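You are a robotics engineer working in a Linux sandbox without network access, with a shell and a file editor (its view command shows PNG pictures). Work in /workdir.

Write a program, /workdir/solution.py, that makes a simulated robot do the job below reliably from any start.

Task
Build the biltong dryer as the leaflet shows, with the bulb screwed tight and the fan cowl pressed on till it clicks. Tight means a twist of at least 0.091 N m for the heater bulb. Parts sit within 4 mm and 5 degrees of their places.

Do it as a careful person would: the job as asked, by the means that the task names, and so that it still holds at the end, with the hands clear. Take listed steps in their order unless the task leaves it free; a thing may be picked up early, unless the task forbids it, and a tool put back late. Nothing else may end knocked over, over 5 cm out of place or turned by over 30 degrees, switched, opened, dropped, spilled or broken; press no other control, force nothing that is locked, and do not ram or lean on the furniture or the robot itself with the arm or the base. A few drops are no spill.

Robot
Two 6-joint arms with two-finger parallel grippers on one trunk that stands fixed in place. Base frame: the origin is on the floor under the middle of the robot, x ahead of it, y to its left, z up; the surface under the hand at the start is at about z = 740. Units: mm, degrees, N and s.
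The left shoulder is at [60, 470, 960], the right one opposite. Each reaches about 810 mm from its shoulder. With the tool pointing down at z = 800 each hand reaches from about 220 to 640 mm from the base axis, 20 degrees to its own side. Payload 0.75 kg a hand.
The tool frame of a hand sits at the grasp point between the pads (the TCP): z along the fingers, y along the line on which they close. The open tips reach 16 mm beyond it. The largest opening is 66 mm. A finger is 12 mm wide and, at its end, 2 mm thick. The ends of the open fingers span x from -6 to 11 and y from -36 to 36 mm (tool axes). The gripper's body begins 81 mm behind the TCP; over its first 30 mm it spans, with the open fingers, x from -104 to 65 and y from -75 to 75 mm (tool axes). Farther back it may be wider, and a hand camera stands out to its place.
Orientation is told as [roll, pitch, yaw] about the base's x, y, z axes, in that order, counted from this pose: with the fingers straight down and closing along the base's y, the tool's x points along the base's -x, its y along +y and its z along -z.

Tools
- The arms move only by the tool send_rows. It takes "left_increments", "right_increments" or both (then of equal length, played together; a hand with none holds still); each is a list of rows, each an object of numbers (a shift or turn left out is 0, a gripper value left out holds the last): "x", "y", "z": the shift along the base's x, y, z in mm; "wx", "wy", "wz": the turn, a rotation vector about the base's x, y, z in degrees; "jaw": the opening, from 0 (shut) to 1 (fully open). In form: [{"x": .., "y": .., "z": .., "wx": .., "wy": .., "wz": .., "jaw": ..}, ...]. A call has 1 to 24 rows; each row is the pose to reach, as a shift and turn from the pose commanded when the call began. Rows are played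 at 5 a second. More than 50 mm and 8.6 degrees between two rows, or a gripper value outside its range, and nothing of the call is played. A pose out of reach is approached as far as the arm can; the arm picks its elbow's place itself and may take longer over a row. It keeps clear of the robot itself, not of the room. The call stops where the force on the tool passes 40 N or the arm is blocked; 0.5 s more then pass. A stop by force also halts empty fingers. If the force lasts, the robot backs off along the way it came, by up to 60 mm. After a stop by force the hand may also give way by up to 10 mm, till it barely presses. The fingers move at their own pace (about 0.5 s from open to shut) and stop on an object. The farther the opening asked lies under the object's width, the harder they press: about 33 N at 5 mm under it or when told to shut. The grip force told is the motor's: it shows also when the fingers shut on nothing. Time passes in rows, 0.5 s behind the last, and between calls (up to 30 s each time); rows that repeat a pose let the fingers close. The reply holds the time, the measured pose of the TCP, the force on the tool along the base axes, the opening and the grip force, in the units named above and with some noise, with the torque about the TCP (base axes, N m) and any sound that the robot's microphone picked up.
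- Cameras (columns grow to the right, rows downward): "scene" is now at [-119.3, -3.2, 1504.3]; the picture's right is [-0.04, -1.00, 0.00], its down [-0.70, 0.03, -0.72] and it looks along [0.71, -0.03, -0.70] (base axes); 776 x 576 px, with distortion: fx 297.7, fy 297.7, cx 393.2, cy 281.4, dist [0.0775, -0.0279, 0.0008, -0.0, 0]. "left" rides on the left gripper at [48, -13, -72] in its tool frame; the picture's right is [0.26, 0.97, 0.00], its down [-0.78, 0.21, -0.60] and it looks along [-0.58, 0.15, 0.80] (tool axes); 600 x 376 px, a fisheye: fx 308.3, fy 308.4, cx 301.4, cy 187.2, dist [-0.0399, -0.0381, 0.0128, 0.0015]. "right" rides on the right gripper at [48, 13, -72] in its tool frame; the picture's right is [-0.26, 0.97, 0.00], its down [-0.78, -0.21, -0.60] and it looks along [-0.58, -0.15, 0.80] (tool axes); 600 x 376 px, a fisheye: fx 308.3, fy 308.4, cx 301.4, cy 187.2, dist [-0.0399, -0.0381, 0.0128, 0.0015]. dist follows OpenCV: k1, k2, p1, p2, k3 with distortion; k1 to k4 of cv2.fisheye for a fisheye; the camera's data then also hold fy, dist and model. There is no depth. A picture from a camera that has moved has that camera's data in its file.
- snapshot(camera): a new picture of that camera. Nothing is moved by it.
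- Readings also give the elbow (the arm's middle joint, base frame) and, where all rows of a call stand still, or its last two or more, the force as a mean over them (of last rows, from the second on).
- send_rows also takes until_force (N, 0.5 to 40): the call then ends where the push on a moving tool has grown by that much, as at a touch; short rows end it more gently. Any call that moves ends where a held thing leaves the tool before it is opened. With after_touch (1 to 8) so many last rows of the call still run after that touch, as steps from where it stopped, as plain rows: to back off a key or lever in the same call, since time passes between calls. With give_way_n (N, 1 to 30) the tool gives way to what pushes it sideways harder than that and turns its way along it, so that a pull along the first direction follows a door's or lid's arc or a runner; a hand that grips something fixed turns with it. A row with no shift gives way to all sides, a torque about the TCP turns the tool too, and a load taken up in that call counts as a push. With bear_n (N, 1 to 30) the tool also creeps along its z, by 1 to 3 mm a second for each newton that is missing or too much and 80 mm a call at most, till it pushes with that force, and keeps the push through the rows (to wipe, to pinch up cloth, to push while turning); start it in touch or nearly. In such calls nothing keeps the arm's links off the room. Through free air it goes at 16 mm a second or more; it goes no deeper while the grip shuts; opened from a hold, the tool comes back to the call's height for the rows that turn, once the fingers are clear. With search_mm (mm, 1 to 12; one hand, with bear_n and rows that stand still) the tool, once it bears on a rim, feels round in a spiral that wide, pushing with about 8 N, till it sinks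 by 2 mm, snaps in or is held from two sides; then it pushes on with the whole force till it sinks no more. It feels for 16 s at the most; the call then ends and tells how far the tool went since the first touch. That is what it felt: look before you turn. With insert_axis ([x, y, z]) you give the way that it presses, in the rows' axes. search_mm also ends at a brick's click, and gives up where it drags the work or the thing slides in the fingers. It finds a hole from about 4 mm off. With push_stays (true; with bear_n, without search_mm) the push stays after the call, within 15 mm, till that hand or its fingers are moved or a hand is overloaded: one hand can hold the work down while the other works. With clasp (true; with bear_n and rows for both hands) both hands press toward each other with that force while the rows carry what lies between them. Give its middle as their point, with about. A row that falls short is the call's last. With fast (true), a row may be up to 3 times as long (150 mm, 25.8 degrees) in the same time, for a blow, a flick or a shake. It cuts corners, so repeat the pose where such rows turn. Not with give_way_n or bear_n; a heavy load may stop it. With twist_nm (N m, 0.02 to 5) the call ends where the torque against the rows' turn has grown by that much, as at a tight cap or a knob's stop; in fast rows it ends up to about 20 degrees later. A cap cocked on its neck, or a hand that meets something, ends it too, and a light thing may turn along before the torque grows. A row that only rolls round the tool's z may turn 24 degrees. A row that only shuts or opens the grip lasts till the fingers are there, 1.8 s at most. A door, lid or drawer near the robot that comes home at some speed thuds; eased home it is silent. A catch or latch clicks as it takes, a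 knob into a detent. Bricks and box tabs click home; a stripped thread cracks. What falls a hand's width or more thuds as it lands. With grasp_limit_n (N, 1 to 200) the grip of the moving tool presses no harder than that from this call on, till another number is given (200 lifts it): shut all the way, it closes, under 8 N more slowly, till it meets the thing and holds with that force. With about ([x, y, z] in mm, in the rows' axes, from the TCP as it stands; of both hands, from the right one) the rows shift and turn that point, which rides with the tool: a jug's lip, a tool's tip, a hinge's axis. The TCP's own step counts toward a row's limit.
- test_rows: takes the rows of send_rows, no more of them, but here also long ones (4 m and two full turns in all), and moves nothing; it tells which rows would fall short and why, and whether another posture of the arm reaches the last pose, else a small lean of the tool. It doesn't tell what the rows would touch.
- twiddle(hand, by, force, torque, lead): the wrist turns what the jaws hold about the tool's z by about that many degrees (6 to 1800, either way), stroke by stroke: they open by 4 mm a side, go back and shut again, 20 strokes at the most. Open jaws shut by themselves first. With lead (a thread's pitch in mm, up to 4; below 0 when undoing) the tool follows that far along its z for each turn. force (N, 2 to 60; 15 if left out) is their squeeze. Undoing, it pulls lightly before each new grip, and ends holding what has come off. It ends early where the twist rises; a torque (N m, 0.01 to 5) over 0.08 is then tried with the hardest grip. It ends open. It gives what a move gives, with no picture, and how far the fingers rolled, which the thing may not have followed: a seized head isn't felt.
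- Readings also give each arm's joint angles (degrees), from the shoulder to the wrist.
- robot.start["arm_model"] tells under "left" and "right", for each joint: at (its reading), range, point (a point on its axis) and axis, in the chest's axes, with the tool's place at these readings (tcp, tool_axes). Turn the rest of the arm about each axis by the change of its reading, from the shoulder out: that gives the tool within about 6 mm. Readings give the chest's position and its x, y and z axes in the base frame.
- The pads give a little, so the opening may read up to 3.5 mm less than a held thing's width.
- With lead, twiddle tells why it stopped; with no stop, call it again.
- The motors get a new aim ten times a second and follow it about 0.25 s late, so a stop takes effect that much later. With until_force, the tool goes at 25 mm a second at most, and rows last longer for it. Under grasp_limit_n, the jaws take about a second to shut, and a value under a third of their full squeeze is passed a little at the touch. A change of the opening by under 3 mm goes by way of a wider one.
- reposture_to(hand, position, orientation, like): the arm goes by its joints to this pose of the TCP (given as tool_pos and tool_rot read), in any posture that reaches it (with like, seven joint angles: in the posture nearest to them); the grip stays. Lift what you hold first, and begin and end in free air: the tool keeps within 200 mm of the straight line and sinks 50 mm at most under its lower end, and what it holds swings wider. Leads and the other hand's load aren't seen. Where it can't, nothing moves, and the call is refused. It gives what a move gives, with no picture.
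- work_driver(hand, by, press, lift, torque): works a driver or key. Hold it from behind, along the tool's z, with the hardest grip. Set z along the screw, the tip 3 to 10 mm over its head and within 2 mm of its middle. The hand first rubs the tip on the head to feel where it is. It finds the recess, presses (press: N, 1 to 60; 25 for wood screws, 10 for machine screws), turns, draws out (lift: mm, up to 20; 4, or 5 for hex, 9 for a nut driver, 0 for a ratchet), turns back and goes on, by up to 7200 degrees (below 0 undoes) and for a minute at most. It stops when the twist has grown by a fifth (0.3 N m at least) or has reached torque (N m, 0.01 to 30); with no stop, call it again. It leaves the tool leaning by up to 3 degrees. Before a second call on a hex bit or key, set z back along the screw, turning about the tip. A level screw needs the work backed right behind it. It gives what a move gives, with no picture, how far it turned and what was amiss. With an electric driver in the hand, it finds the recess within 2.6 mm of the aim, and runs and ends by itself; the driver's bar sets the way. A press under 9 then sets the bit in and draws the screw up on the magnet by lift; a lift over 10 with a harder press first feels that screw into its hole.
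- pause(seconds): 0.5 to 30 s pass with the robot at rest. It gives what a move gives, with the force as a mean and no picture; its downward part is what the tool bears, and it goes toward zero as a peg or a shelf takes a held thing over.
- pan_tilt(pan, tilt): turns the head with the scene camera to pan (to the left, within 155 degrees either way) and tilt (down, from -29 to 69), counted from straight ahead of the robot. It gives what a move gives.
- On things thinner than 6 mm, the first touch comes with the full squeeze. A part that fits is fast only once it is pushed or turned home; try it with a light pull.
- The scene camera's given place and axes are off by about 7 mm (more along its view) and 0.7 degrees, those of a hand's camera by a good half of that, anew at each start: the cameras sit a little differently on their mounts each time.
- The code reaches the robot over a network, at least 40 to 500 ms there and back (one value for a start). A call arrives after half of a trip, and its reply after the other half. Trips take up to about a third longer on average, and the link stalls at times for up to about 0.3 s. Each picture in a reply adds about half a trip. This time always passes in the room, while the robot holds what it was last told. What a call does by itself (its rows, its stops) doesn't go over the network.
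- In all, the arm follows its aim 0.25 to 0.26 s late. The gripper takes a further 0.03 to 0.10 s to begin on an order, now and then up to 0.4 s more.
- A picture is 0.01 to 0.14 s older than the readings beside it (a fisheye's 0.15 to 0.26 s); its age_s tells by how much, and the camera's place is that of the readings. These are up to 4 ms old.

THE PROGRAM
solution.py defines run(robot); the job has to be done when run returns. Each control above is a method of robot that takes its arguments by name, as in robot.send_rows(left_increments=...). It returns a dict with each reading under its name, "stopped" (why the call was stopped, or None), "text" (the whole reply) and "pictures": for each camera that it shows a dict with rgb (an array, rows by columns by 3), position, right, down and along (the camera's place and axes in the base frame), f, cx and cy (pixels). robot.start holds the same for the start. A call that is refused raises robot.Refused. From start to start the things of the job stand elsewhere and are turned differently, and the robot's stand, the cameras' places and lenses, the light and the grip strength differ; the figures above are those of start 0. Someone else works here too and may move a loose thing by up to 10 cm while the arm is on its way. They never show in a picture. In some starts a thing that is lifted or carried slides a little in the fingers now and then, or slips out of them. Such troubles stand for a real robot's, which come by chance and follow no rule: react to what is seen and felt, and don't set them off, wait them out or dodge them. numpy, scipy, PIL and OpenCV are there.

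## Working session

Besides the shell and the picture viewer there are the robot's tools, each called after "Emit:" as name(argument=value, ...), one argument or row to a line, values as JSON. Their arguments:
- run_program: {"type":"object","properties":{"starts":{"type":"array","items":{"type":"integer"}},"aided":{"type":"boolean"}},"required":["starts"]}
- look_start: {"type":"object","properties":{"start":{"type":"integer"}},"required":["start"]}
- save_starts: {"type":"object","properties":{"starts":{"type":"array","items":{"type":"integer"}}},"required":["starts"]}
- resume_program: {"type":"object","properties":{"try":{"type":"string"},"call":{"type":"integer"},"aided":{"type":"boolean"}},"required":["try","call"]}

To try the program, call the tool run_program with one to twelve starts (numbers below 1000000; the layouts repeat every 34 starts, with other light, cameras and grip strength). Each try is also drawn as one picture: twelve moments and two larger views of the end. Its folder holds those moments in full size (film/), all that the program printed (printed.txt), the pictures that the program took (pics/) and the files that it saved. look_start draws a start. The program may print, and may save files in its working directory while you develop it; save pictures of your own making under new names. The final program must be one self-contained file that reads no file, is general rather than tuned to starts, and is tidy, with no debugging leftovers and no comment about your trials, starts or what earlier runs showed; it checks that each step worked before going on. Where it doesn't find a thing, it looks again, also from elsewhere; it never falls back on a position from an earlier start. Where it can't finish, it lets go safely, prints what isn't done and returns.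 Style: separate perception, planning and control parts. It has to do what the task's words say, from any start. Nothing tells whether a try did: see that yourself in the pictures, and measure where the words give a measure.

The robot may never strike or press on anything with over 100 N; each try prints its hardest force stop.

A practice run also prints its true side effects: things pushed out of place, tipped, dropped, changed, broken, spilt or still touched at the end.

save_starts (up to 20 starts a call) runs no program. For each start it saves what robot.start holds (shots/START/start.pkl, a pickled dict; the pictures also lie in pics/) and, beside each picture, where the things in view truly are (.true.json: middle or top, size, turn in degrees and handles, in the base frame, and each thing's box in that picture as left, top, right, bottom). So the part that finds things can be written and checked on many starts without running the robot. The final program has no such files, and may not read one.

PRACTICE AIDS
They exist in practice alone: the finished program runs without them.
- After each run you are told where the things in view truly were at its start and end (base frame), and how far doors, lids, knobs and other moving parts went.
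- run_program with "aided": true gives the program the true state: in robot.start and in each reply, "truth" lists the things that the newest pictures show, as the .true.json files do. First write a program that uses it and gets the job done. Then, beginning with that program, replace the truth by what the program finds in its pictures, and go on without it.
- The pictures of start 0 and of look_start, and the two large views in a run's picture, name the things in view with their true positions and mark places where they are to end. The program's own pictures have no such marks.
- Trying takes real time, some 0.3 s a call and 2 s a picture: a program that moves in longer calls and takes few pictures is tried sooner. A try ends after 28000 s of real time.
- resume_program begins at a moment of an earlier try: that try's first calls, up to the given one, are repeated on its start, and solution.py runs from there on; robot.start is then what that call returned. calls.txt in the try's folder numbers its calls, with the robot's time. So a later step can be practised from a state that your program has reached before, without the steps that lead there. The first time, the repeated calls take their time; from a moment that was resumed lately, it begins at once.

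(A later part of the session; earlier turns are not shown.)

View /workdir/view/m0.png

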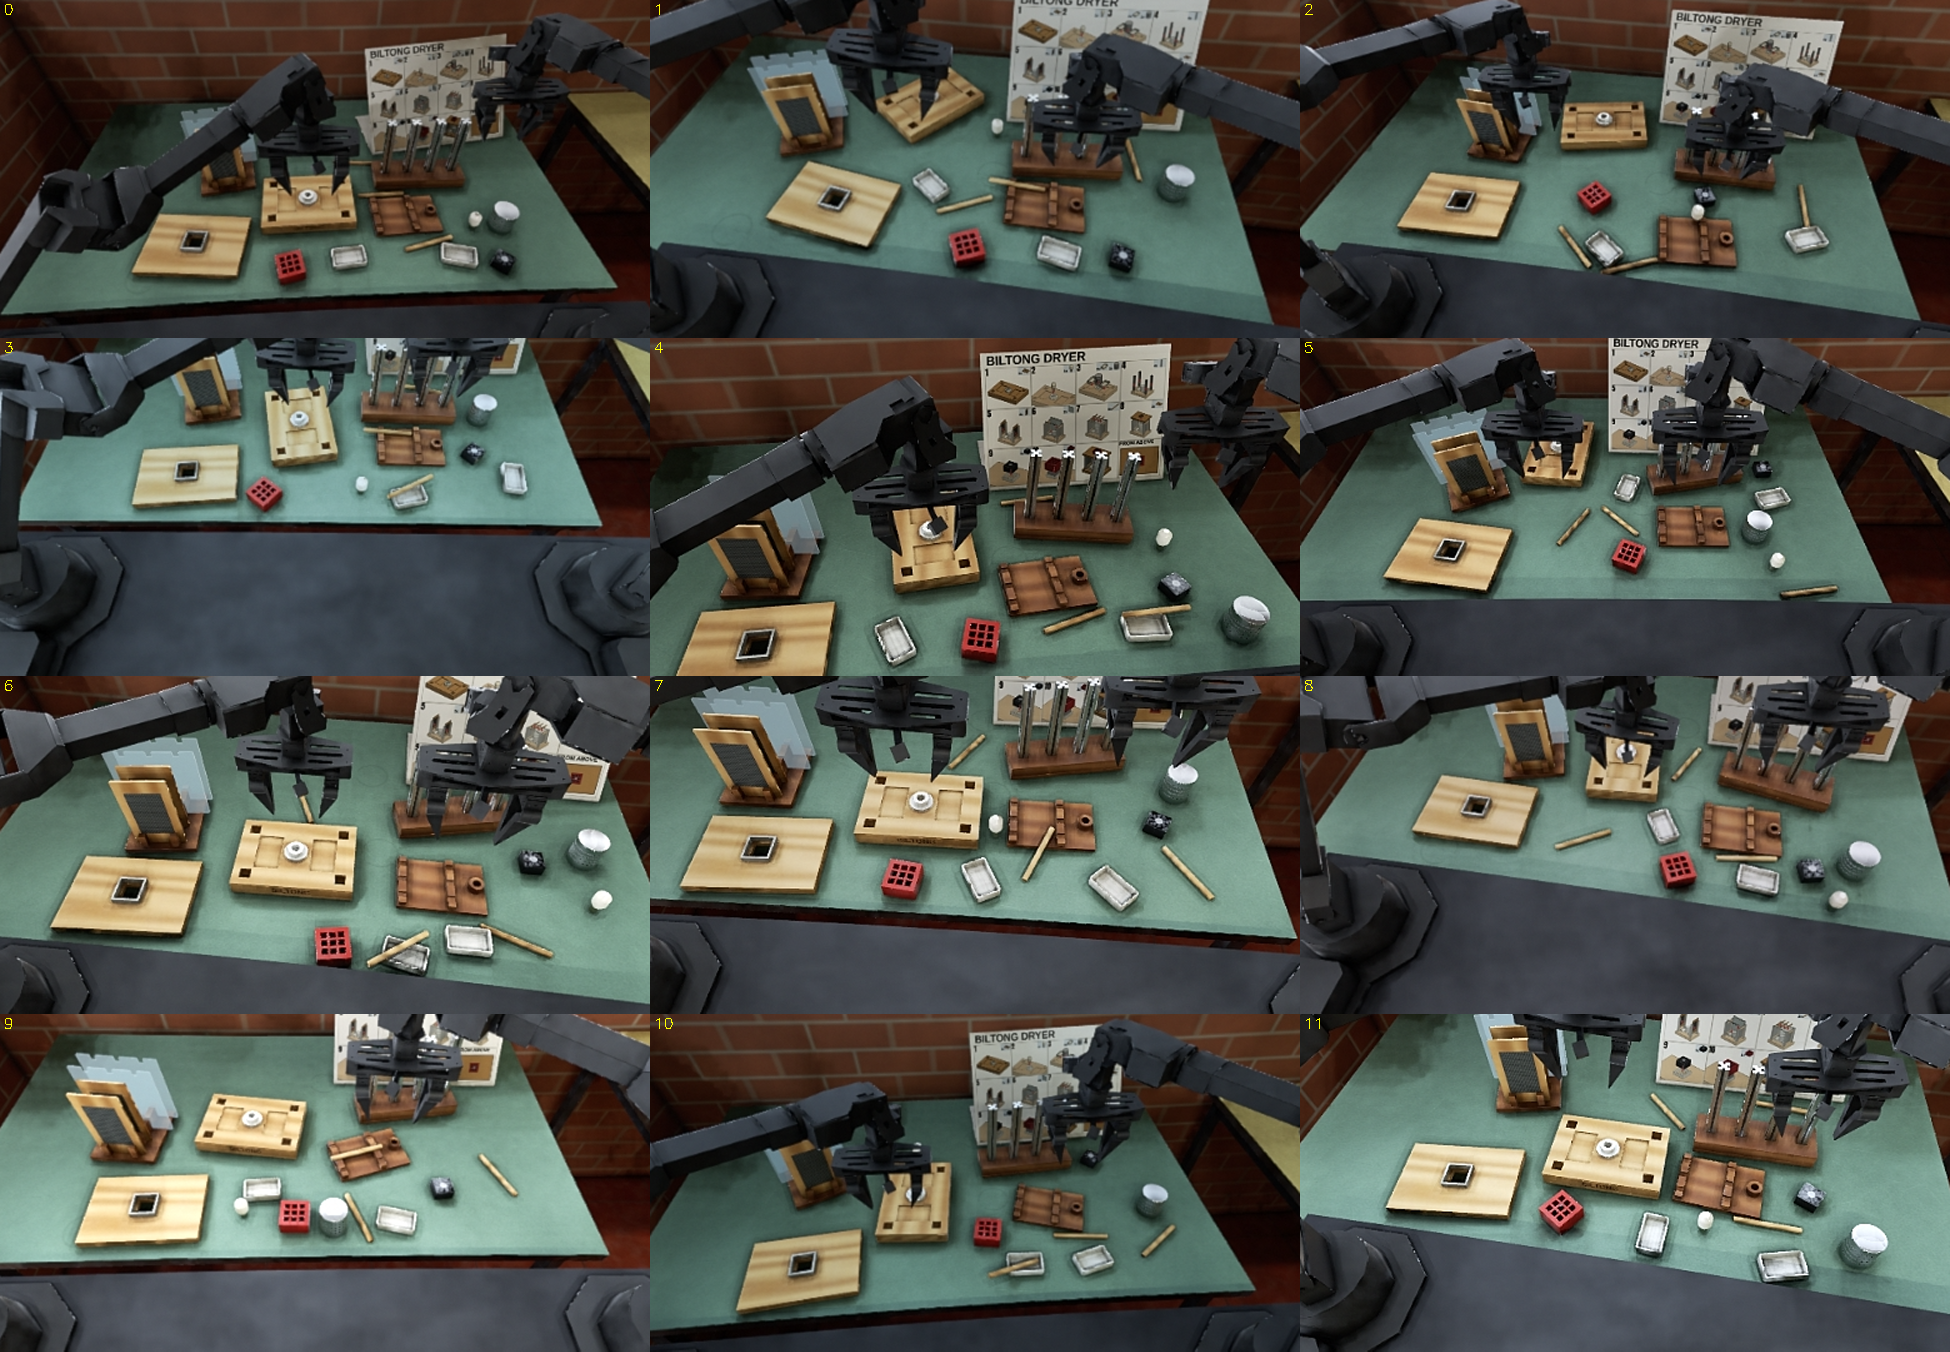

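View /workdir/view/m1.png

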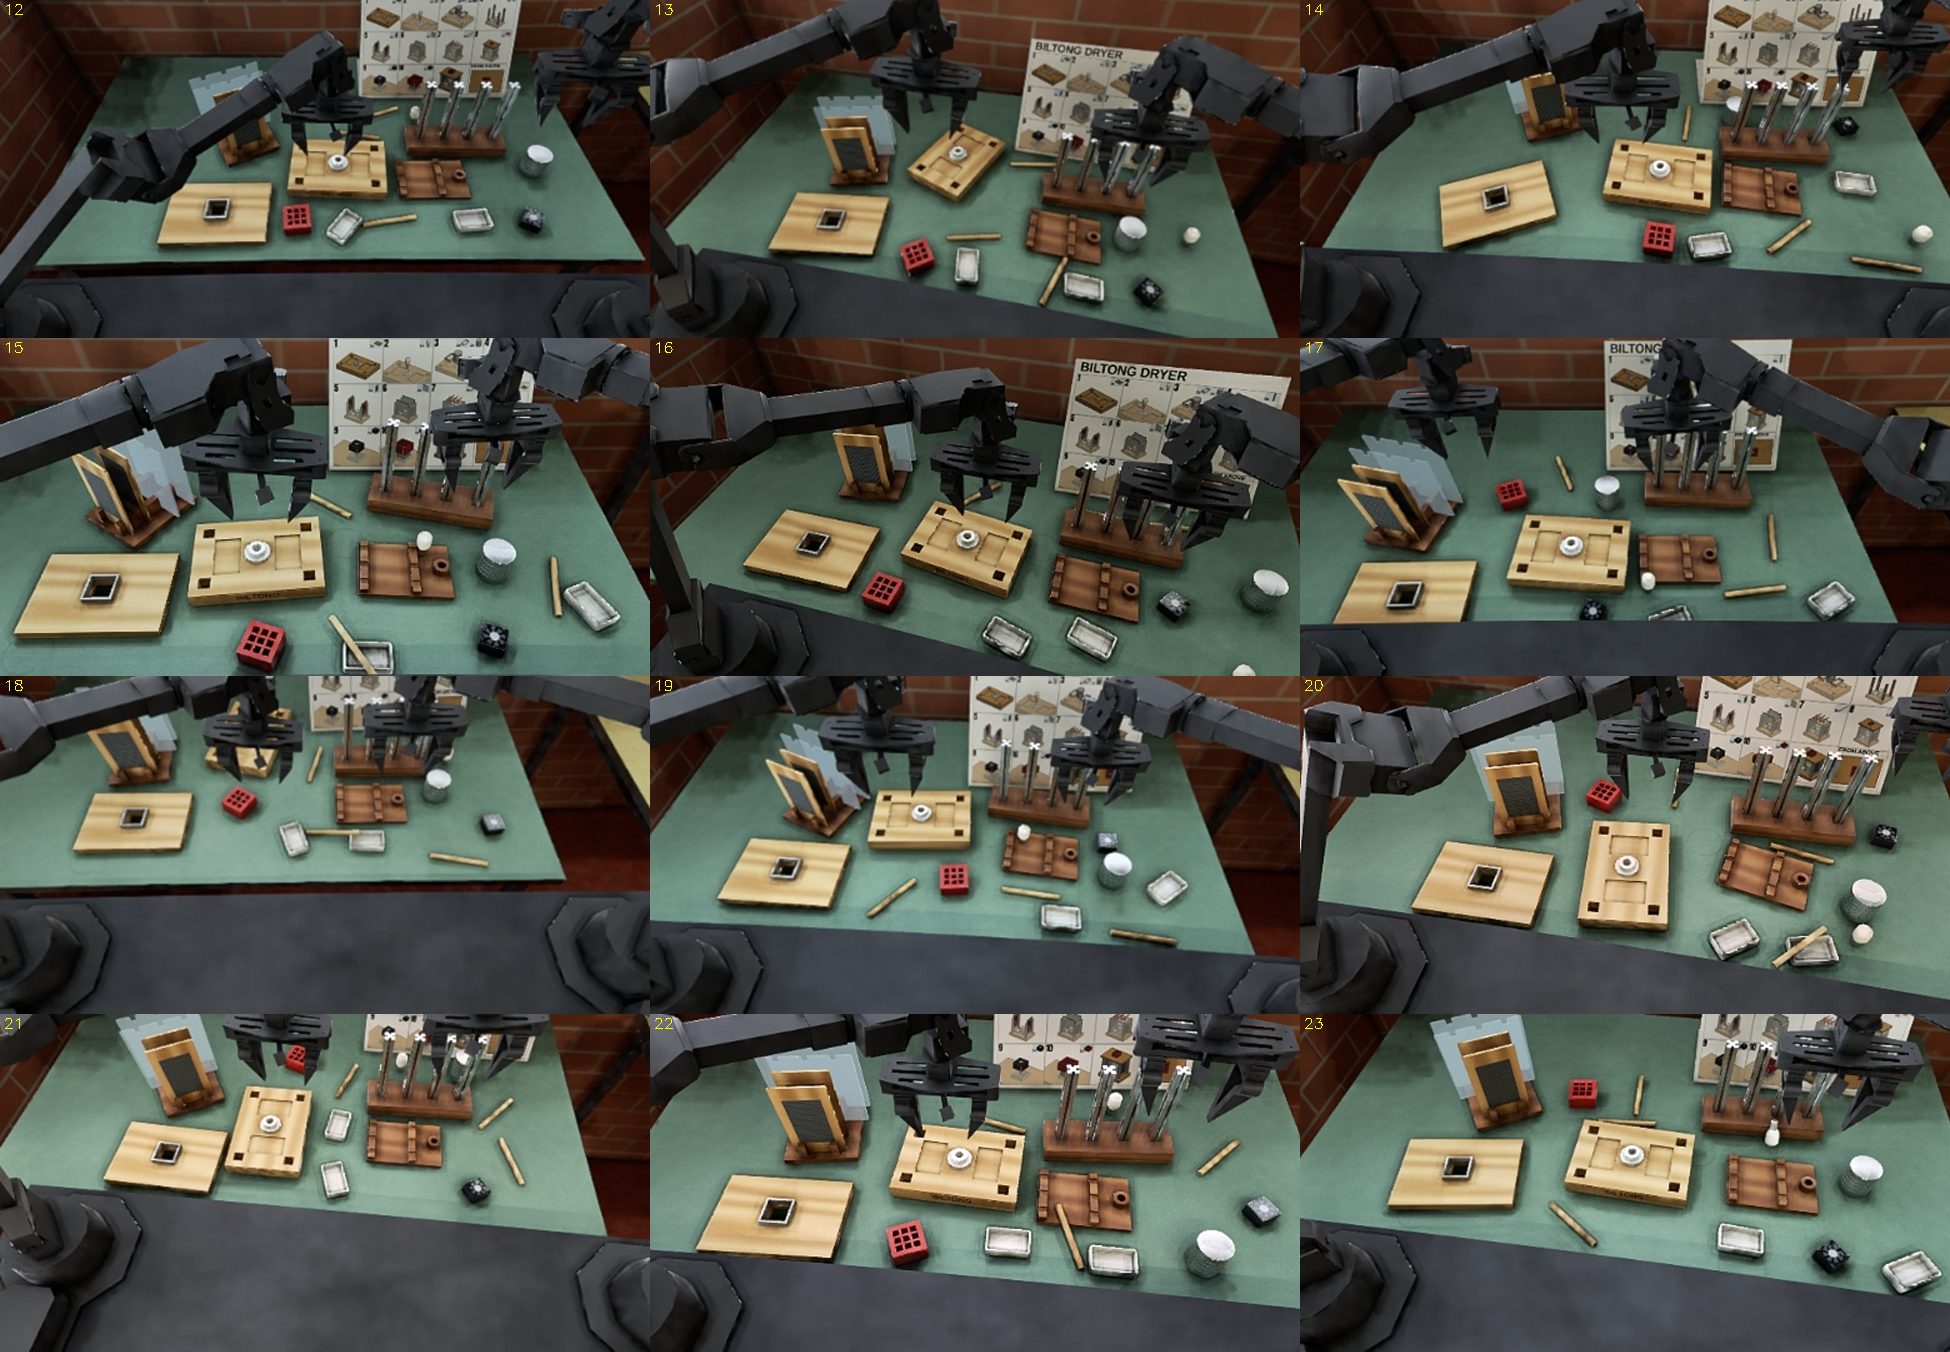

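View /workdir/view/m2.png

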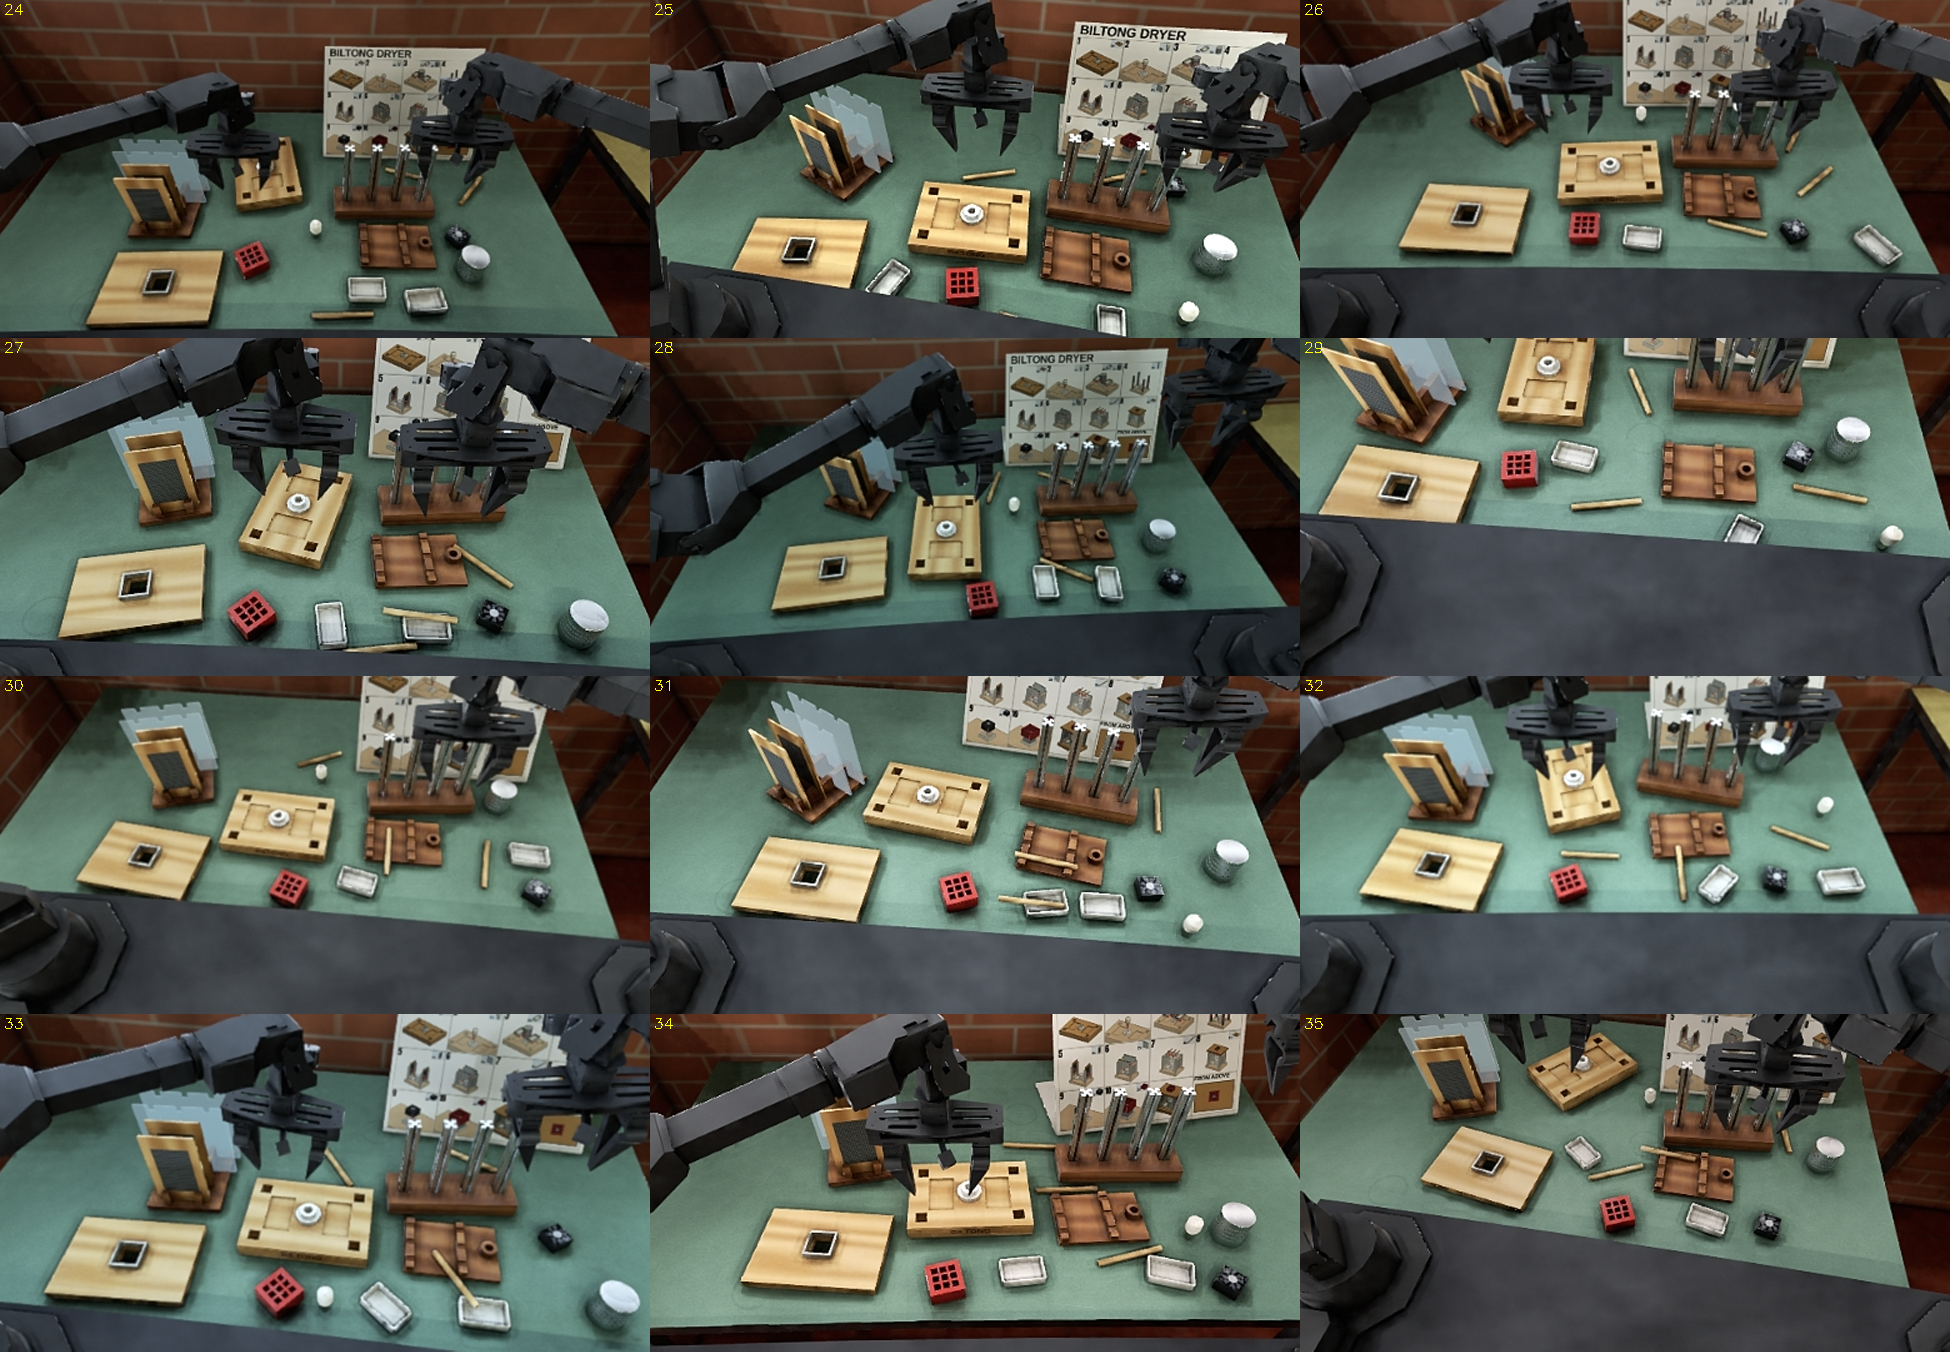

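```bash
cd /workdir; cat > tools/truth.py <<'E'
import json,glob
def truth(s):
    out=[]
    for c in ['scene','left','right']:
        for t in json.load(open(f'/workdir/shots/{s}/pics/000_{c}.true.json'))['things']:
            if not any(o['name']==t['name'] and o.get('centre')==t.get('centre') for o in out): out.append(t)
    return out
E
python3 -c "
import sys; sys.path.insert(0,'tools')
from truth import *
import numpy as np, collections
A=collections.defaultdict(list)
for s in range(34):
    T=truth(s)
    for t in T: A[t['name']].append(t['centre']+[t['yaw']]+t['size'])
    f=lambda n:[ (int(t['centre'][0]),int(t['centre'][1]),int(t['centre'][2]),int(t['yaw'])) for t in T if t['name']==n]
    print(s,'base',f('dryer base'),'lid',f('dryer lid'),'post',f('corner post')[::3],'pane',f('notched pane')[-1:])
for k,v in A.items():
    v=np.array(v); print(k,len(v),v.min(0),v.max(0))
"
```

```text
0 base [(495, 11, 765, -88)] lid [(387, 274, 754, -95)] post [(585, -200, 845, -90), (585, -380, 845, -90)] pane [(689, 247, 837, -80)]
1 base [(681, 255, 765, 139)] lid [(349, 385, 754, -99)] post [(522, -3, 845, -85), (537, -182, 845, -85)] pane [(616, 542, 837, -70)]
2 base [(654, 190, 765, 101)] lid [(344, 470, 754, -89)] post [(535, -50, 845, -90), (535, -230, 845, -90)] pane [(635, 449, 837, -94)]
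3 base [(526, 78, 765, 9)] lid [(370, 335, 754, -85)] post [(589, -113, 845, -92), (583, -293, 845, -92)] pane [(682, 334, 837, -79)]
4 base [(541, 18, 765, 4)] lid [(330, 311, 754, -91)] post [(569, -189, 845, -99), (540, -367, 845, -99)] pane [(575, 319, 837, -96)]
5 base [(654, 195, 765, 175)] lid [(326, 400, 754, -98)] post [(551, -85, 845, -78), (589, -261, 845, -78)] pane [(602, 427, 837, -66)]
6 base [(433, 130, 765, -89)] lid [(321, 422, 754, -87)] post [(564, -95, 845, -78), (602, -271, 845, -78)] pane [(567, 422, 837, -83)]
7 base [(470, 150, 765, -90)] lid [(350, 428, 754, -88)] post [(618, -44, 845, -79), (652, -221, 845, -79)] pane [(602, 480, 837, -89)]
8 base [(566, 123, 765, 3)] lid [(366, 422, 754, -91)] post [(563, -135, 845, -102), (525, -311, 845, -102)] pane [(618, 363, 837, -76)]
9 base [(588, 163, 765, -98)] lid [(359, 358, 754, -89)] post [(647, -118, 845, -82), (672, -297, 845, -82)] pane [(627, 429, 837, -96)]
10 base [(526, 104, 765, -3)] lid [(356, 333, 754, -84)] post [(644, -91, 845, -85), (660, -270, 845, -85)] pane [(680, 389, 837, -65)]
11 base [(439, 161, 765, -91)] lid [(336, 438, 754, -85)] post [(529, -38, 845, -91), (526, -218, 845, -91)] pane [(679, 395, 837, -77)]
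12 base [(484, -27, 765, -93)] lid [(363, 247, 754, -90)] post [(575, -238, 845, -92), (568, -417, 845, -92)] pane [(658, 247, 837, -64)]
13 base [(578, 194, 765, 158)] lid [(324, 435, 754, -83)] post [(521, -70, 845, -88), (526, -250, 845, -88)] pane [(585, 462, 837, -76)]
14 base [(429, -22, 765, -96)] lid [(340, 330, 754, -68)] post [(535, -200, 845, -90), (535, -380, 845, -90)] pane [(677, 292, 837, -67)]
15 base [(430, 125, 765, -85)] lid [(366, 384, 754, -90)] post [(593, -119, 845, -103), (553, -295, 845, -103)] pane [(617, 333, 837, -126)]
16 base [(429, 213, 765, -97)] lid [(344, 525, 754, -89)] post [(535, 0, 845, -90), (535, -180, 845, -90)] pane [(646, 504, 837, -81)]
17 base [(366, 118, 765, 85)] lid [(266, 424, 754, -89)] post [(543, -68, 845, -92), (537, -248, 845, -92)] pane [(525, 463, 837, -103)]
18 base [(676, 203, 765, 166)] lid [(408, 439, 754, -90)] post [(585, -50, 845, -90), (585, -230, 845, -90)] pane [(665, 481, 837, -82)]
19 base [(506, 179, 765, 93)] lid [(341, 446, 754, -92)] post [(573, -12, 845, -96), (553, -191, 845, -96)] pane [(599, 397, 837, -113)]
20 base [(366, 109, 765, -174)] lid [(304, 376, 754, -90)] post [(549, -117, 845, -89), (553, -297, 845, -89)] pane [(570, 379, 837, -72)]
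21 base [(407, 203, 765, 180)] lid [(315, 418, 754, -92)] post [(528, -44, 845, -89), (531, -224, 845, -89)] pane [(581, 467, 837, -60)]
22 base [(440, 113, 765, -93)] lid [(301, 417, 754, -89)] post [(519, -76, 845, -86), (530, -255, 845, -86)] pane [(571, 404, 837, -81)]
23 base [(422, 93, 765, -92)] lid [(355, 422, 754, -82)] post [(573, -69, 845, -88), (581, -249, 845, -88)] pane [(620, 437, 837, -59)]
24 base [(631, 170, 765, -168)] lid [(302, 346, 754, 91)] post [(523, -44, 845, -89), (528, -224, 845, -89)] pane [(565, 390, 837, -90)]
25 base [(399, 130, 765, -87)] lid [(269, 443, 754, -82)] post [(485, -50, 845, -90), (485, -230, 845, -90)] pane [(565, 420, 837, -114)]
26 base [(452, 48, 765, -87)] lid [(329, 347, 754, -93)] post [(516, -133, 845, -90), (517, -313, 845, -90)] pane [(690, 279, 837, -128)]
27 base [(505, 110, 765, 166)] lid [(315, 378, 754, 101)] post [(527, -83, 845, -85), (544, -262, 845, -85)] pane [(614, 391, 837, -75)]
28 base [(431, 53, 765, -2)] lid [(350, 305, 754, -86)] post [(526, -217, 845, -90), (526, -397, 845, -90)] pane [(656, 254, 837, -114)]
29 base [(560, 216, 765, 0)] lid [(272, 428, 754, -95)] post [(540, -65, 845, -90), (540, -245, 845, -90)] pane [(529, 454, 837, -106)]
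30 base [(423, 178, 765, -93)] lid [(308, 447, 754, -97)] post [(524, -52, 845, -84), (541, -231, 845, -84)] pane [(607, 459, 837, -74)]
31 base [(509, 149, 765, 80)] lid [(305, 346, 754, -94)] post [(562, -83, 845, -100), (532, -261, 845, -100)] pane [(594, 368, 837, -122)]
32 base [(541, 129, 765, 16)] lid [(316, 395, 754, -101)] post [(568, -56, 845, -103), (527, -231, 845, -103)] pane [(584, 411, 837, -93)]
33 base [(431, 109, 765, -91)] lid [(316, 407, 754, -88)] post [(520, -65, 845, -84), (538, -244, 845, -84)] pane [(575, 359, 837, -87)]
dryer base 34 [ 366.  -27.  765. -174.  230.  160.   50.] [681. 255. 765. 180. 230. 160.  50.]
corner post 136 [ 485. -417.  845. -103.   20.   20.  190.] [672.   0. 845. -78.  20.  20. 190.]
notched pane 68 [ 486.  230.  837. -128.  168.    4.  166.] [690. 542. 837. -59. 168.   4. 166.]
mesh panel 68 [ 409.  195.  837. -128.   98.    4.  166.] [627. 515. 837. -59.  98.   4. 166.]
hanging rod 102 [ 209. -460.  745. -179.  122.   10.   10.] [691. 233. 763. 179. 122.  10.  10.]
bulb shield 34 [ 274. -510.  773. -172.   54.   54.   66.] [637.  49. 773. 177.  54.  54.  66.]
drip dish 68 [ 210. -498.  749. -180.   46.   76.   18.] [526. 257. 749. 177.  46.  76.  18.]
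dryer lid 34 [ 266.  247.  754. -101.  226.  156.   29.] [408. 525. 754. 101. 226. 156.  29.]
```

```bash
cd /workdir; cat > solution.py <<'E'
import numpy as np, os, sys, time
from scipy.spatial.transform import Rotation as Rot
R0=np.diag([-1.,1,-1])
def rot(rpy): return Rot.from_euler('xyz',rpy,degrees=True).as_matrix()@R0
class Arm:
    def __init__(s,robot,h):
        s.r=robot; s.h=h; s.p=np.array(robot.start[h+'_tool_pos']); s.R=rot(robot.start[h+'_tool_rot'])
    def go(s,p,rpy,jaw=None,step=40,**kw):
        p=np.array(p,float); R=rot(rpy); d=p-s.p; w=Rot.from_matrix(R@s.R.T).as_rotvec(degrees=True)
        n=int(max(1,np.ceil(np.linalg.norm(d)/step),np.ceil(np.linalg.norm(w)/8)))
        rows=[]
        for i in range(1,n+1):
            a=i/n; row=dict(zip(['x','y','z','wx','wy','wz'],map(float,np.r_[d*a,w*a])))
            if jaw is not None: row['jaw']=jaw
            rows.append(row)
        t=time.time()
        rep=s.r.send_rows(**{s.h+'_increments':rows},**kw); s.p=p; s.R=R
        print('GO',s.h,p,rpy,time.time()-t,list(rep['pictures'])); print(rep['text'])
        return rep
def run(robot):
    print(os.getcwd(),os.listdir('.'),sys.path, __file__ if '__file__' in globals() else None)
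    print(robot.start.keys())
    for t in robot.start.get('truth',[]): print(t)
    r=Arm(robot,'right'); l=Arm(robot,'left')
    rep=r.go([600,-280,1050],[0,-25,0])
    print(rep.keys())
    for t in rep.get('truth',[]): print(t)
    r.go([640,-220,1010],[0,-35,10])
    r.go([640,-330,1010],[0,-35,10])
    t=time.time(); rep=robot.snapshot(camera='right'); print(time.time()-t,rep['text'],rep.keys())
    t=time.time(); rep=robot.pause(seconds=0.5); print(time.time()-t,rep['text'],rep.keys())
    t=time.time(); rep=robot.test_rows(right_increments=[dict(x=300)]); print(time.time()-t,rep['text'],rep.keys())
E
```

```text
(no output)
```

Emit:
run_program(
  starts=[0],
  aided=true,
)

```text
start 0: the program ran to its end; ended at 5 s after 6 calls; force stops 0; side effects: none; picture: runs/003_start0/film.png
truly, at the start (base frame, mm): dryer base middle [495.0, 11.0, 765.0], turned -88.0 degrees; corner post middle [585.0, -200.0, 845.0], turned -90.0 degrees; corner post middle [585.0, -260.0, 845.0], turned -90.0 degrees; corner post middle [585.0, -320.0, 845.0], turned -90.0 degrees; corner post middle [585.0, -380.0, 845.0], turned -90.0 degrees; notched pane middle [649.0, 240.0, 837.0], turned -80.0 degrees; mesh panel middle [571.0, 226.0, 837.0], turned -80.0 degrees; notched pane middle [689.0, 247.0, 837.0], turned -80.0 degrees; mesh panel middle [610.0, 233.0, 837.0], turned -80.0 degrees; hanging rod middle [648.0, -123.0, 745.0], turned 85.0 degrees; hanging rod middle [524.0, -183.0, 745.0], turned 92.0 degrees; hanging rod middle [368.0, -274.0, 745.0], turned 105.0 degrees; bulb shield middle [416.0, -459.0, 773.0], turned -170.0 degrees; drip dish middle [335.0, -81.0, 749.0], turned -174.0 degrees; drip dish middle [331.0,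 -333.0, 749.0], turned -14.0 degrees; dryer lid middle [387.0, 274.0, 754.0], turned -95.0 degrees
truly, at the end (base frame, mm): dryer base middle [495.0, 11.0, 765.0], turned -88.0 degrees; corner post middle [585.0, -200.0, 845.0], turned -90.0 degrees; corner post middle [585.0, -260.0, 845.0], turned -90.0 degrees; corner post middle [585.0, -320.0, 845.0], turned -90.0 degrees; corner post middle [585.0, -380.0, 845.0], turned -90.0 degrees; notched pane middle [649.0, 240.0, 837.0], turned -80.0 degrees; mesh panel middle [571.0, 226.0, 837.0], turned -80.0 degrees; notched pane middle [689.0, 247.0, 837.0], turned -80.0 degrees; mesh panel middle [610.0, 233.0, 837.0], turned -80.0 degrees; hanging rod middle [648.0, -123.0, 745.0], turned 85.0 degrees; hanging rod middle [524.0, -183.0, 745.0], turned 92.0 degrees; hanging rod middle [368.0, -274.0, 745.0], turned 105.0 degrees; bulb shield middle [416.0, -459.0, 773.0], turned -170.0 degrees; drip dish middle [335.0, -81.0, 749.0], turned -174.0 degrees; drip dish middle [331.0, -333.0, 749.0], turned -14.0 degrees; dryer lid middle [387.0, 274.0, 754.0], turned -95.0 degrees
es: [[1.0, 0.0, 0.0], [0.0, 1.0, 0.0], [0.0, 0.0, 1.0]]
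head pan, tilt: [-2.2, 44.4]
GO right [ 640. -330. 1010.] [0, -35, 10] 1.209259271621704 []
clock: 4.2
left_tool_pos: [289.7, -8.5, 1044.1]
left_tool_rot: [0.7, 0.5, -0.2]
left_ft_force: [-3.9, 8.1, -5.3]
left_ft_torque: [-0.18, -0.19, 0.03]
left_finger_gap: 66.5
left_grasp_force: 0.0
left_joint angles: [64.3, 46.9, 0.0, 19.0, 0.2, 114.9, 64.2]
left_elbow: [170.4, 234.9, 1119.4]
right_tool_pos: [640.7, -331.6, 989.2]
right_tool_rot: [0.1, -33.0, 10.0]
right_ft_force: [22.2, 5.6, 2.4]
right_ft_torque: [-0.13, 0.32, -0.03]
right_finger_gap: 66.1
right_grasp_force: 0.0
right_joint angles: [14.1, 27.5, 0.0, 70.6, -2.8, 49.0, 5.2]
right_elbow: [244.2, -423.7, 1202.5]
right joints allow a turn about the tool's z of: [170.0, -180.0]
chest position: [0.0, 0.1, 959.9]
chest axes: [[1.0, 0.0, 0.0], [0.0, 1.0, 0.0], [0.0, 0.0, 1.0]]
head pan, tilt: [-2.2, 44.4]
1.8724794387817383 taken dict_keys(['stopped', 'text', 'taken', 'truth', 'pictures'])
1.0179123878479004 clock: 5.3
left_tool_pos: [289.8, -8.5, 1044.3]
left_tool_rot: [0.6, 0.5, -0.2]
left_ft_force: [-3.8, 9.6, -4.4]
left_mean force: [-4.58, 8.62, -4.9]
left_ft_torque: [-0.24, -0.19, 0.04]
left_finger_gap: 66.5
left_grasp_force: 0.0
left_joint angles: [64.3, 46.9, 0.0, 18.9, 0.2, 115.0, 64.2]
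left_elbow: [170.4, 234.9, 1119.4]
right_tool_pos: [640.4, -332.2, 988.6]
right_tool_rot: [0.2, -33.0, 10.0]
right_ft_force: [21.5, 6.0, 2.8]
right_mean force: [21.8, 6.38, 2.44]
right_ft_torque: [-0.11, 0.31, -0.02]
right_finger_gap: 66.1
right_grasp_force: 0.0
right_joint angles: [14.0, 27.4, 0.0, 70.8, -2.6, 48.9, 5.1]
right_elbow: [247.1, -422.7, 1200.7]
chest position: [0.0, 0.1, 959.9]
chest axes: [[1.0, 0.0, 0.0], [0.0, 1.0, 0.0], [0.0, 0.0, 1.0]]
head pan, tilt: [-2.2, 44.4] dict_keys(['stopped', 'text', 'clock', 'left_tool_pos', 'left_tool_rot', 'left_ft_force', 'left_mean force', 'left_ft_torque', 'left_finger_gap', 'left_grasp_force', 'left_joint angles', 'left_elbow', 'right_tool_pos', 'right_tool_rot', 'right_ft_force', 'right_mean force', 'right_ft_torque', 'right_finger_gap', 'right_grasp_force', 'right_joint angles', 'right_elbow', 'chest position', 'chest axes', 'head pan, tilt', 'truth', 'pictures'])
0.9932675361633301 right hand would fall short: row 1 (row 1: the arm is stretched; short by 211.0 mm and 0.0 degrees; no clear posture reaches the last pose from here) dict_keys(['stopped', 'text', 'right hand would fall short', 'truth', 'pictures'])
```

```bash
cd /workdir; ls -R runs/003_start0; head -c 7000 runs/003_start0/printed.txt; cat runs/003_start0/calls.txt
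```

```text
runs/003_start0:
calls.txt
film
film.png
pics
printed.txt
solution.py

runs/003_start0/film:
00_0s.png
01_0s.png
02_0s.png
03_5s.png
04_5s.png
05_5s.png
06_5s.png
07_5s.png
08_5s.png
09_5s.png
10_5s.png
11_5s.png

runs/003_start0/pics:
000_left.json
000_left.png
000_right.json
000_right.png
000_scene.json
000_scene.png
004_right.json
004_right.png
dict_keys(['stopped', 'text', 'clock', 'left_tool_pos', 'left_tool_rot', 'left_ft_force', 'left_ft_torque', 'left_finger_gap', 'left_grasp_force', 'left_joint angles', 'left_elbow', 'right_tool_pos', 'right_tool_rot', 'right_ft_force', 'right_ft_torque', 'right_finger_gap', 'right_grasp_force', 'right_joint angles', 'right_elbow', 'chest position', 'chest axes', 'head pan, tilt', 'truth', 'pictures', 'arm_model'])
{'name': 'dryer base', 'centre': [495.0, 11.0, 765.0], 'size': [230.0, 160.0, 50.0], 'yaw': -88.0, 'tilt': 0, 'foot_top_z': [740.0, 790.0]}
{'name': 'corner post', 'centre': [585.0, -200.0, 845.0], 'size': [20.0, 20.0, 190.0], 'yaw': -90.0, 'tilt': 0, 'foot_top_z': [750.0, 940.0]}
{'name': 'corner post', 'centre': [585.0, -260.0, 845.0], 'size': [20.0, 20.0, 190.0], 'yaw': -90.0, 'tilt': 0, 'foot_top_z': [750.0, 940.0]}
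{'name': 'corner post', 'centre': [585.0, -320.0, 845.0], 'size': [20.0, 20.0, 190.0], 'yaw': -90.0, 'tilt': 0, 'foot_top_z': [750.0, 940.0]}
{'name': 'corner post', 'centre': [585.0, -380.0, 845.0], 'size': [20.0, 20.0, 190.0], 'yaw': -90.0, 'tilt': 0, 'foot_top_z': [750.0, 940.0]}
{'name': 'notched pane', 'centre': [649.0, 240.0, 837.0], 'size': [168.0, 4.0, 166.0], 'yaw': -80.0, 'tilt': 0, 'foot_top_z': [754.0, 919.0]}
{'name': 'mesh panel', 'centre': [571.0, 226.0, 837.0], 'size': [98.0, 4.0, 166.0], 'yaw': -80.0, 'tilt': 0, 'foot_top_z': [754.0, 919.0]}
{'name': 'notched pane', 'centre': [689.0, 247.0, 837.0], 'size': [168.0, 4.0, 166.0], 'yaw': -80.0, 'tilt': 0, 'foot_top_z': [754.0, 919.0]}
{'name': 'mesh panel', 'centre': [610.0, 233.0, 837.0], 'size': [98.0, 4.0, 166.0], 'yaw': -80.0, 'tilt': 0, 'foot_top_z': [754.0, 919.0]}
{'name': 'hanging rod', 'centre': [648.0, -123.0, 745.0], 'size': [122.0, 10.0, 10.0], 'yaw': 85.0, 'tilt': 0, 'foot_top_z': [740.0, 750.0]}
{'name': 'hanging rod', 'centre': [524.0, -183.0, 745.0], 'size': [122.0, 10.0, 10.0], 'yaw': 92.0, 'tilt': 99, 'foot_top_z': [739.0, 751.0]}
{'name': 'hanging rod', 'centre': [368.0, -274.0, 745.0], 'size': [122.0, 10.0, 10.0], 'yaw': 105.0, 'tilt': 137, 'foot_top_z': [738.0, 752.0]}
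{'name': 'bulb shield', 'centre': [416.0, -459.0, 773.0], 'size': [54.0, 54.0, 66.0], 'yaw': -170.0, 'tilt': 0, 'foot_top_z': [740.0, 806.0]}
{'name': 'drip dish', 'centre': [335.0, -81.0, 749.0], 'size': [46.0, 76.0, 18.0], 'yaw': -174.0, 'tilt': 0, 'foot_top_z': [740.0, 758.0]}
{'name': 'drip dish', 'centre': [331.0, -333.0, 749.0], 'size': [46.0, 76.0, 18.0], 'yaw': -14.0, 'tilt': 0, 'foot_top_z': [740.0, 758.0]}
{'name': 'dryer lid', 'centre': [387.0, 274.0, 754.0], 'size': [226.0, 156.0, 29.0], 'yaw': -95.0, 'tilt': 0, 'foot_top_z': [740.0, 769.0]}
GO right [ 600. -280. 1050.] [0, -25, 0] 1.6669340133666992 []
clock: 1.8
left_tool_pos: [289.6, -8.5, 1043.8]
left_tool_rot: [0.7, 0.5, -0.2]
left_ft_force: [-4.6, 8.8, -4.6]
left_ft_torque: [-0.21, -0.19, 0.04]
left_finger_gap: 66.5
left_grasp_force: 0.1
left_joint angles: [64.3, 46.9, 0.0, 19.0, 0.2, 114.9, 64.2]
left_elbow: [170.4, 234.9, 1119.4]
right_tool_pos: [595.0, -280.7, 1045.2]
right_tool_rot: [-0.3, -24.2, 0.1]
right_ft_force: [-19.0, -8.1, -7.3]
right_ft_torque: [-0.09, 0.33, -0.02]
right_finger_gap: 66.1
right_grasp_force: 0.0
right_joint angles: [22.8, 27.8, 0.0, 56.5, -9.7, 73.5, 23.6]
right_elbow: [235.4, -393.2, 1196.3]
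right joints allow a turn about the tool's z of: [150.0, -190.0]
chest position: [0.0, 0.1, 959.9]
chest axes: [[1.0, 0.0, 0.0], [0.0, 1.0, 0.0], [0.0, 0.0, 1.0]]
head pan, tilt: [-2.2, 44.4]
dict_keys(['stopped', 'text', 'clock', 'left_tool_pos', 'left_tool_rot', 'left_ft_force', 'left_ft_torque', 'left_finger_gap', 'left_grasp_force', 'left_joint angles', 'left_elbow', 'right_tool_pos', 'right_tool_rot', 'right_ft_force', 'right_ft_torque', 'right_finger_gap', 'right_grasp_force', 'right_joint angles', 'right_elbow', "right joints allow a turn about the tool's z of", 'chest position', 'chest axes', 'head pan, tilt', 'truth', 'pictures'])
{'name': 'dryer base', 'centre': [495.0, 11.0, 765.0], 'size': [230.0, 160.0, 50.0], 'yaw': -88.0, 'tilt': 0, 'foot_top_z': [740.0, 790.0]}
{'name': 'corner post', 'centre': [585.0, -200.0, 845.0], 'size': [20.0, 20.0, 190.0], 'yaw': -90.0, 'tilt': 0, 'foot_top_z': [750.0, 940.0]}
{'name': 'corner post', 'centre': [585.0, -260.0, 845.0], 'size': [20.0, 20.0, 190.0], 'yaw': -90.0, 'tilt': 0, 'foot_top_z': [750.0, 940.0]}
{'name': 'corner post', 'centre': [585.0, -320.0, 845.0], 'size': [20.0, 20.0, 190.0], 'yaw': -90.0, 'tilt': 0, 'foot_top_z': [750.0, 940.0]}
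{'name': 'corner post', 'centre': [585.0, -380.0, 845.0], 'size': [20.0, 20.0, 190.0], 'yaw': -90.0, 'tilt': 0, 'foot_top_z': [750.0, 940.0]}
{'name': 'notched pane', 'centre': [649.0, 240.0, 837.0], 'size': [168.0, 4.0, 166.0], 'yaw': -80.0, 'tilt': 0, 'foot_top_z': [754.0, 919.0]}
{'name': 'mesh panel', 'centre': [571.0, 226.0, 837.0], 'size': [98.0, 4.0, 166.0], 'yaw': -80.0, 'tilt': 0, 'foot_top_z': [754.0, 919.0]}
{'name': 'notched pane', 'centre': [689.0, 247.0, 837.0], 'size': [168.0, 4.0, 166.0], 'yaw': -80.0, 'tilt': 0, 'foot_top_z': [754.0, 919.0]}
{'name': 'mesh panel', 'centre': [610.0, 233.0, 837.0], 'size': [98.0, 4.0, 166.0], 'yaw': -80.0, 'tilt': 0, 'foot_top_z': [754.0, 919.0]}
{'name': 'hanging rod', 'centre': [648.0, -123.0, 745.0], 'size': [122.0, 10.0, 10.0], 'yaw': 85.0, 'tilt': 0, 'foot_top_z': [740.0, 750.0]}
{'name': 'hanging rod', 'centre': [524.0, -183.0, 745.0], 'size': [122.0, 10.0, 10.0], 'yaw': 92.0, 'tilt': 99, 'foot_top_z': [739.0, 751.0]}
{'name': 'hanging rod', 'centre': [368.0, -274.0, 745.0], 'size': [122.0, 10.0, 10.0], 'yaw': 105.0, 'tilt': 137, 'foot_top_z': [738.0, 752.0]}
{'name': 'bulb shield', 'centre': [416.0, -459.0, 773.0], 'size': [54.0, 54.0, 66.0], 'yaw': -170.0, 'tilt': 0, 'foot_top_z': [740.0, 806.0]}
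{'name': 'drip dish', 'centre': [335.0, -81.0, 749.0], 'size': [46.0, 76.0, 18.0], 'yaw': -174.0, 'tilt': 0, 'foot_top_z': [740.0, 758.0]}
{'name': 'drip dish', 'centre': [331.0, -333.0, 749.0], 'size': [46.0, 76.0, 18.0], 'yaw': -14.0, 'tilt': 0, 'foot_top_z': [740.0, 758.0]}
{'name': 'dryer lid', 'centre': [387.0, 274.0, 754.0], 'size': [226.0, 156.0, 29.0], 'yaw': -95.0, 'tilt': 0, 'foot_top_z': [740.0, 769.0]}
GO right [ 640. -220. 1010.] [0, -35, 10] 1.0764985084533691 []
clock: 3.0
left_tool_pos: [289.7, -8.5, 1043.9]
left_tool_rot: [0.7, 0.5, -0.2]
left_ft_force: [-3.7, 6.4, -3.8]
left_ft_torque: [-0.18, -0.16, 0.05]
left_finger_gap: 66.5
left_grasp_force: 0.2
left_joint angles: [64.3, 46.9, 0.0, 19.1 1.8 s send_rows
2 3.0 s send_rows
3 4.2 s send_rows
4 4.2 s snapshot
5 5.3 s pause
6 5.4 s test_rows
```

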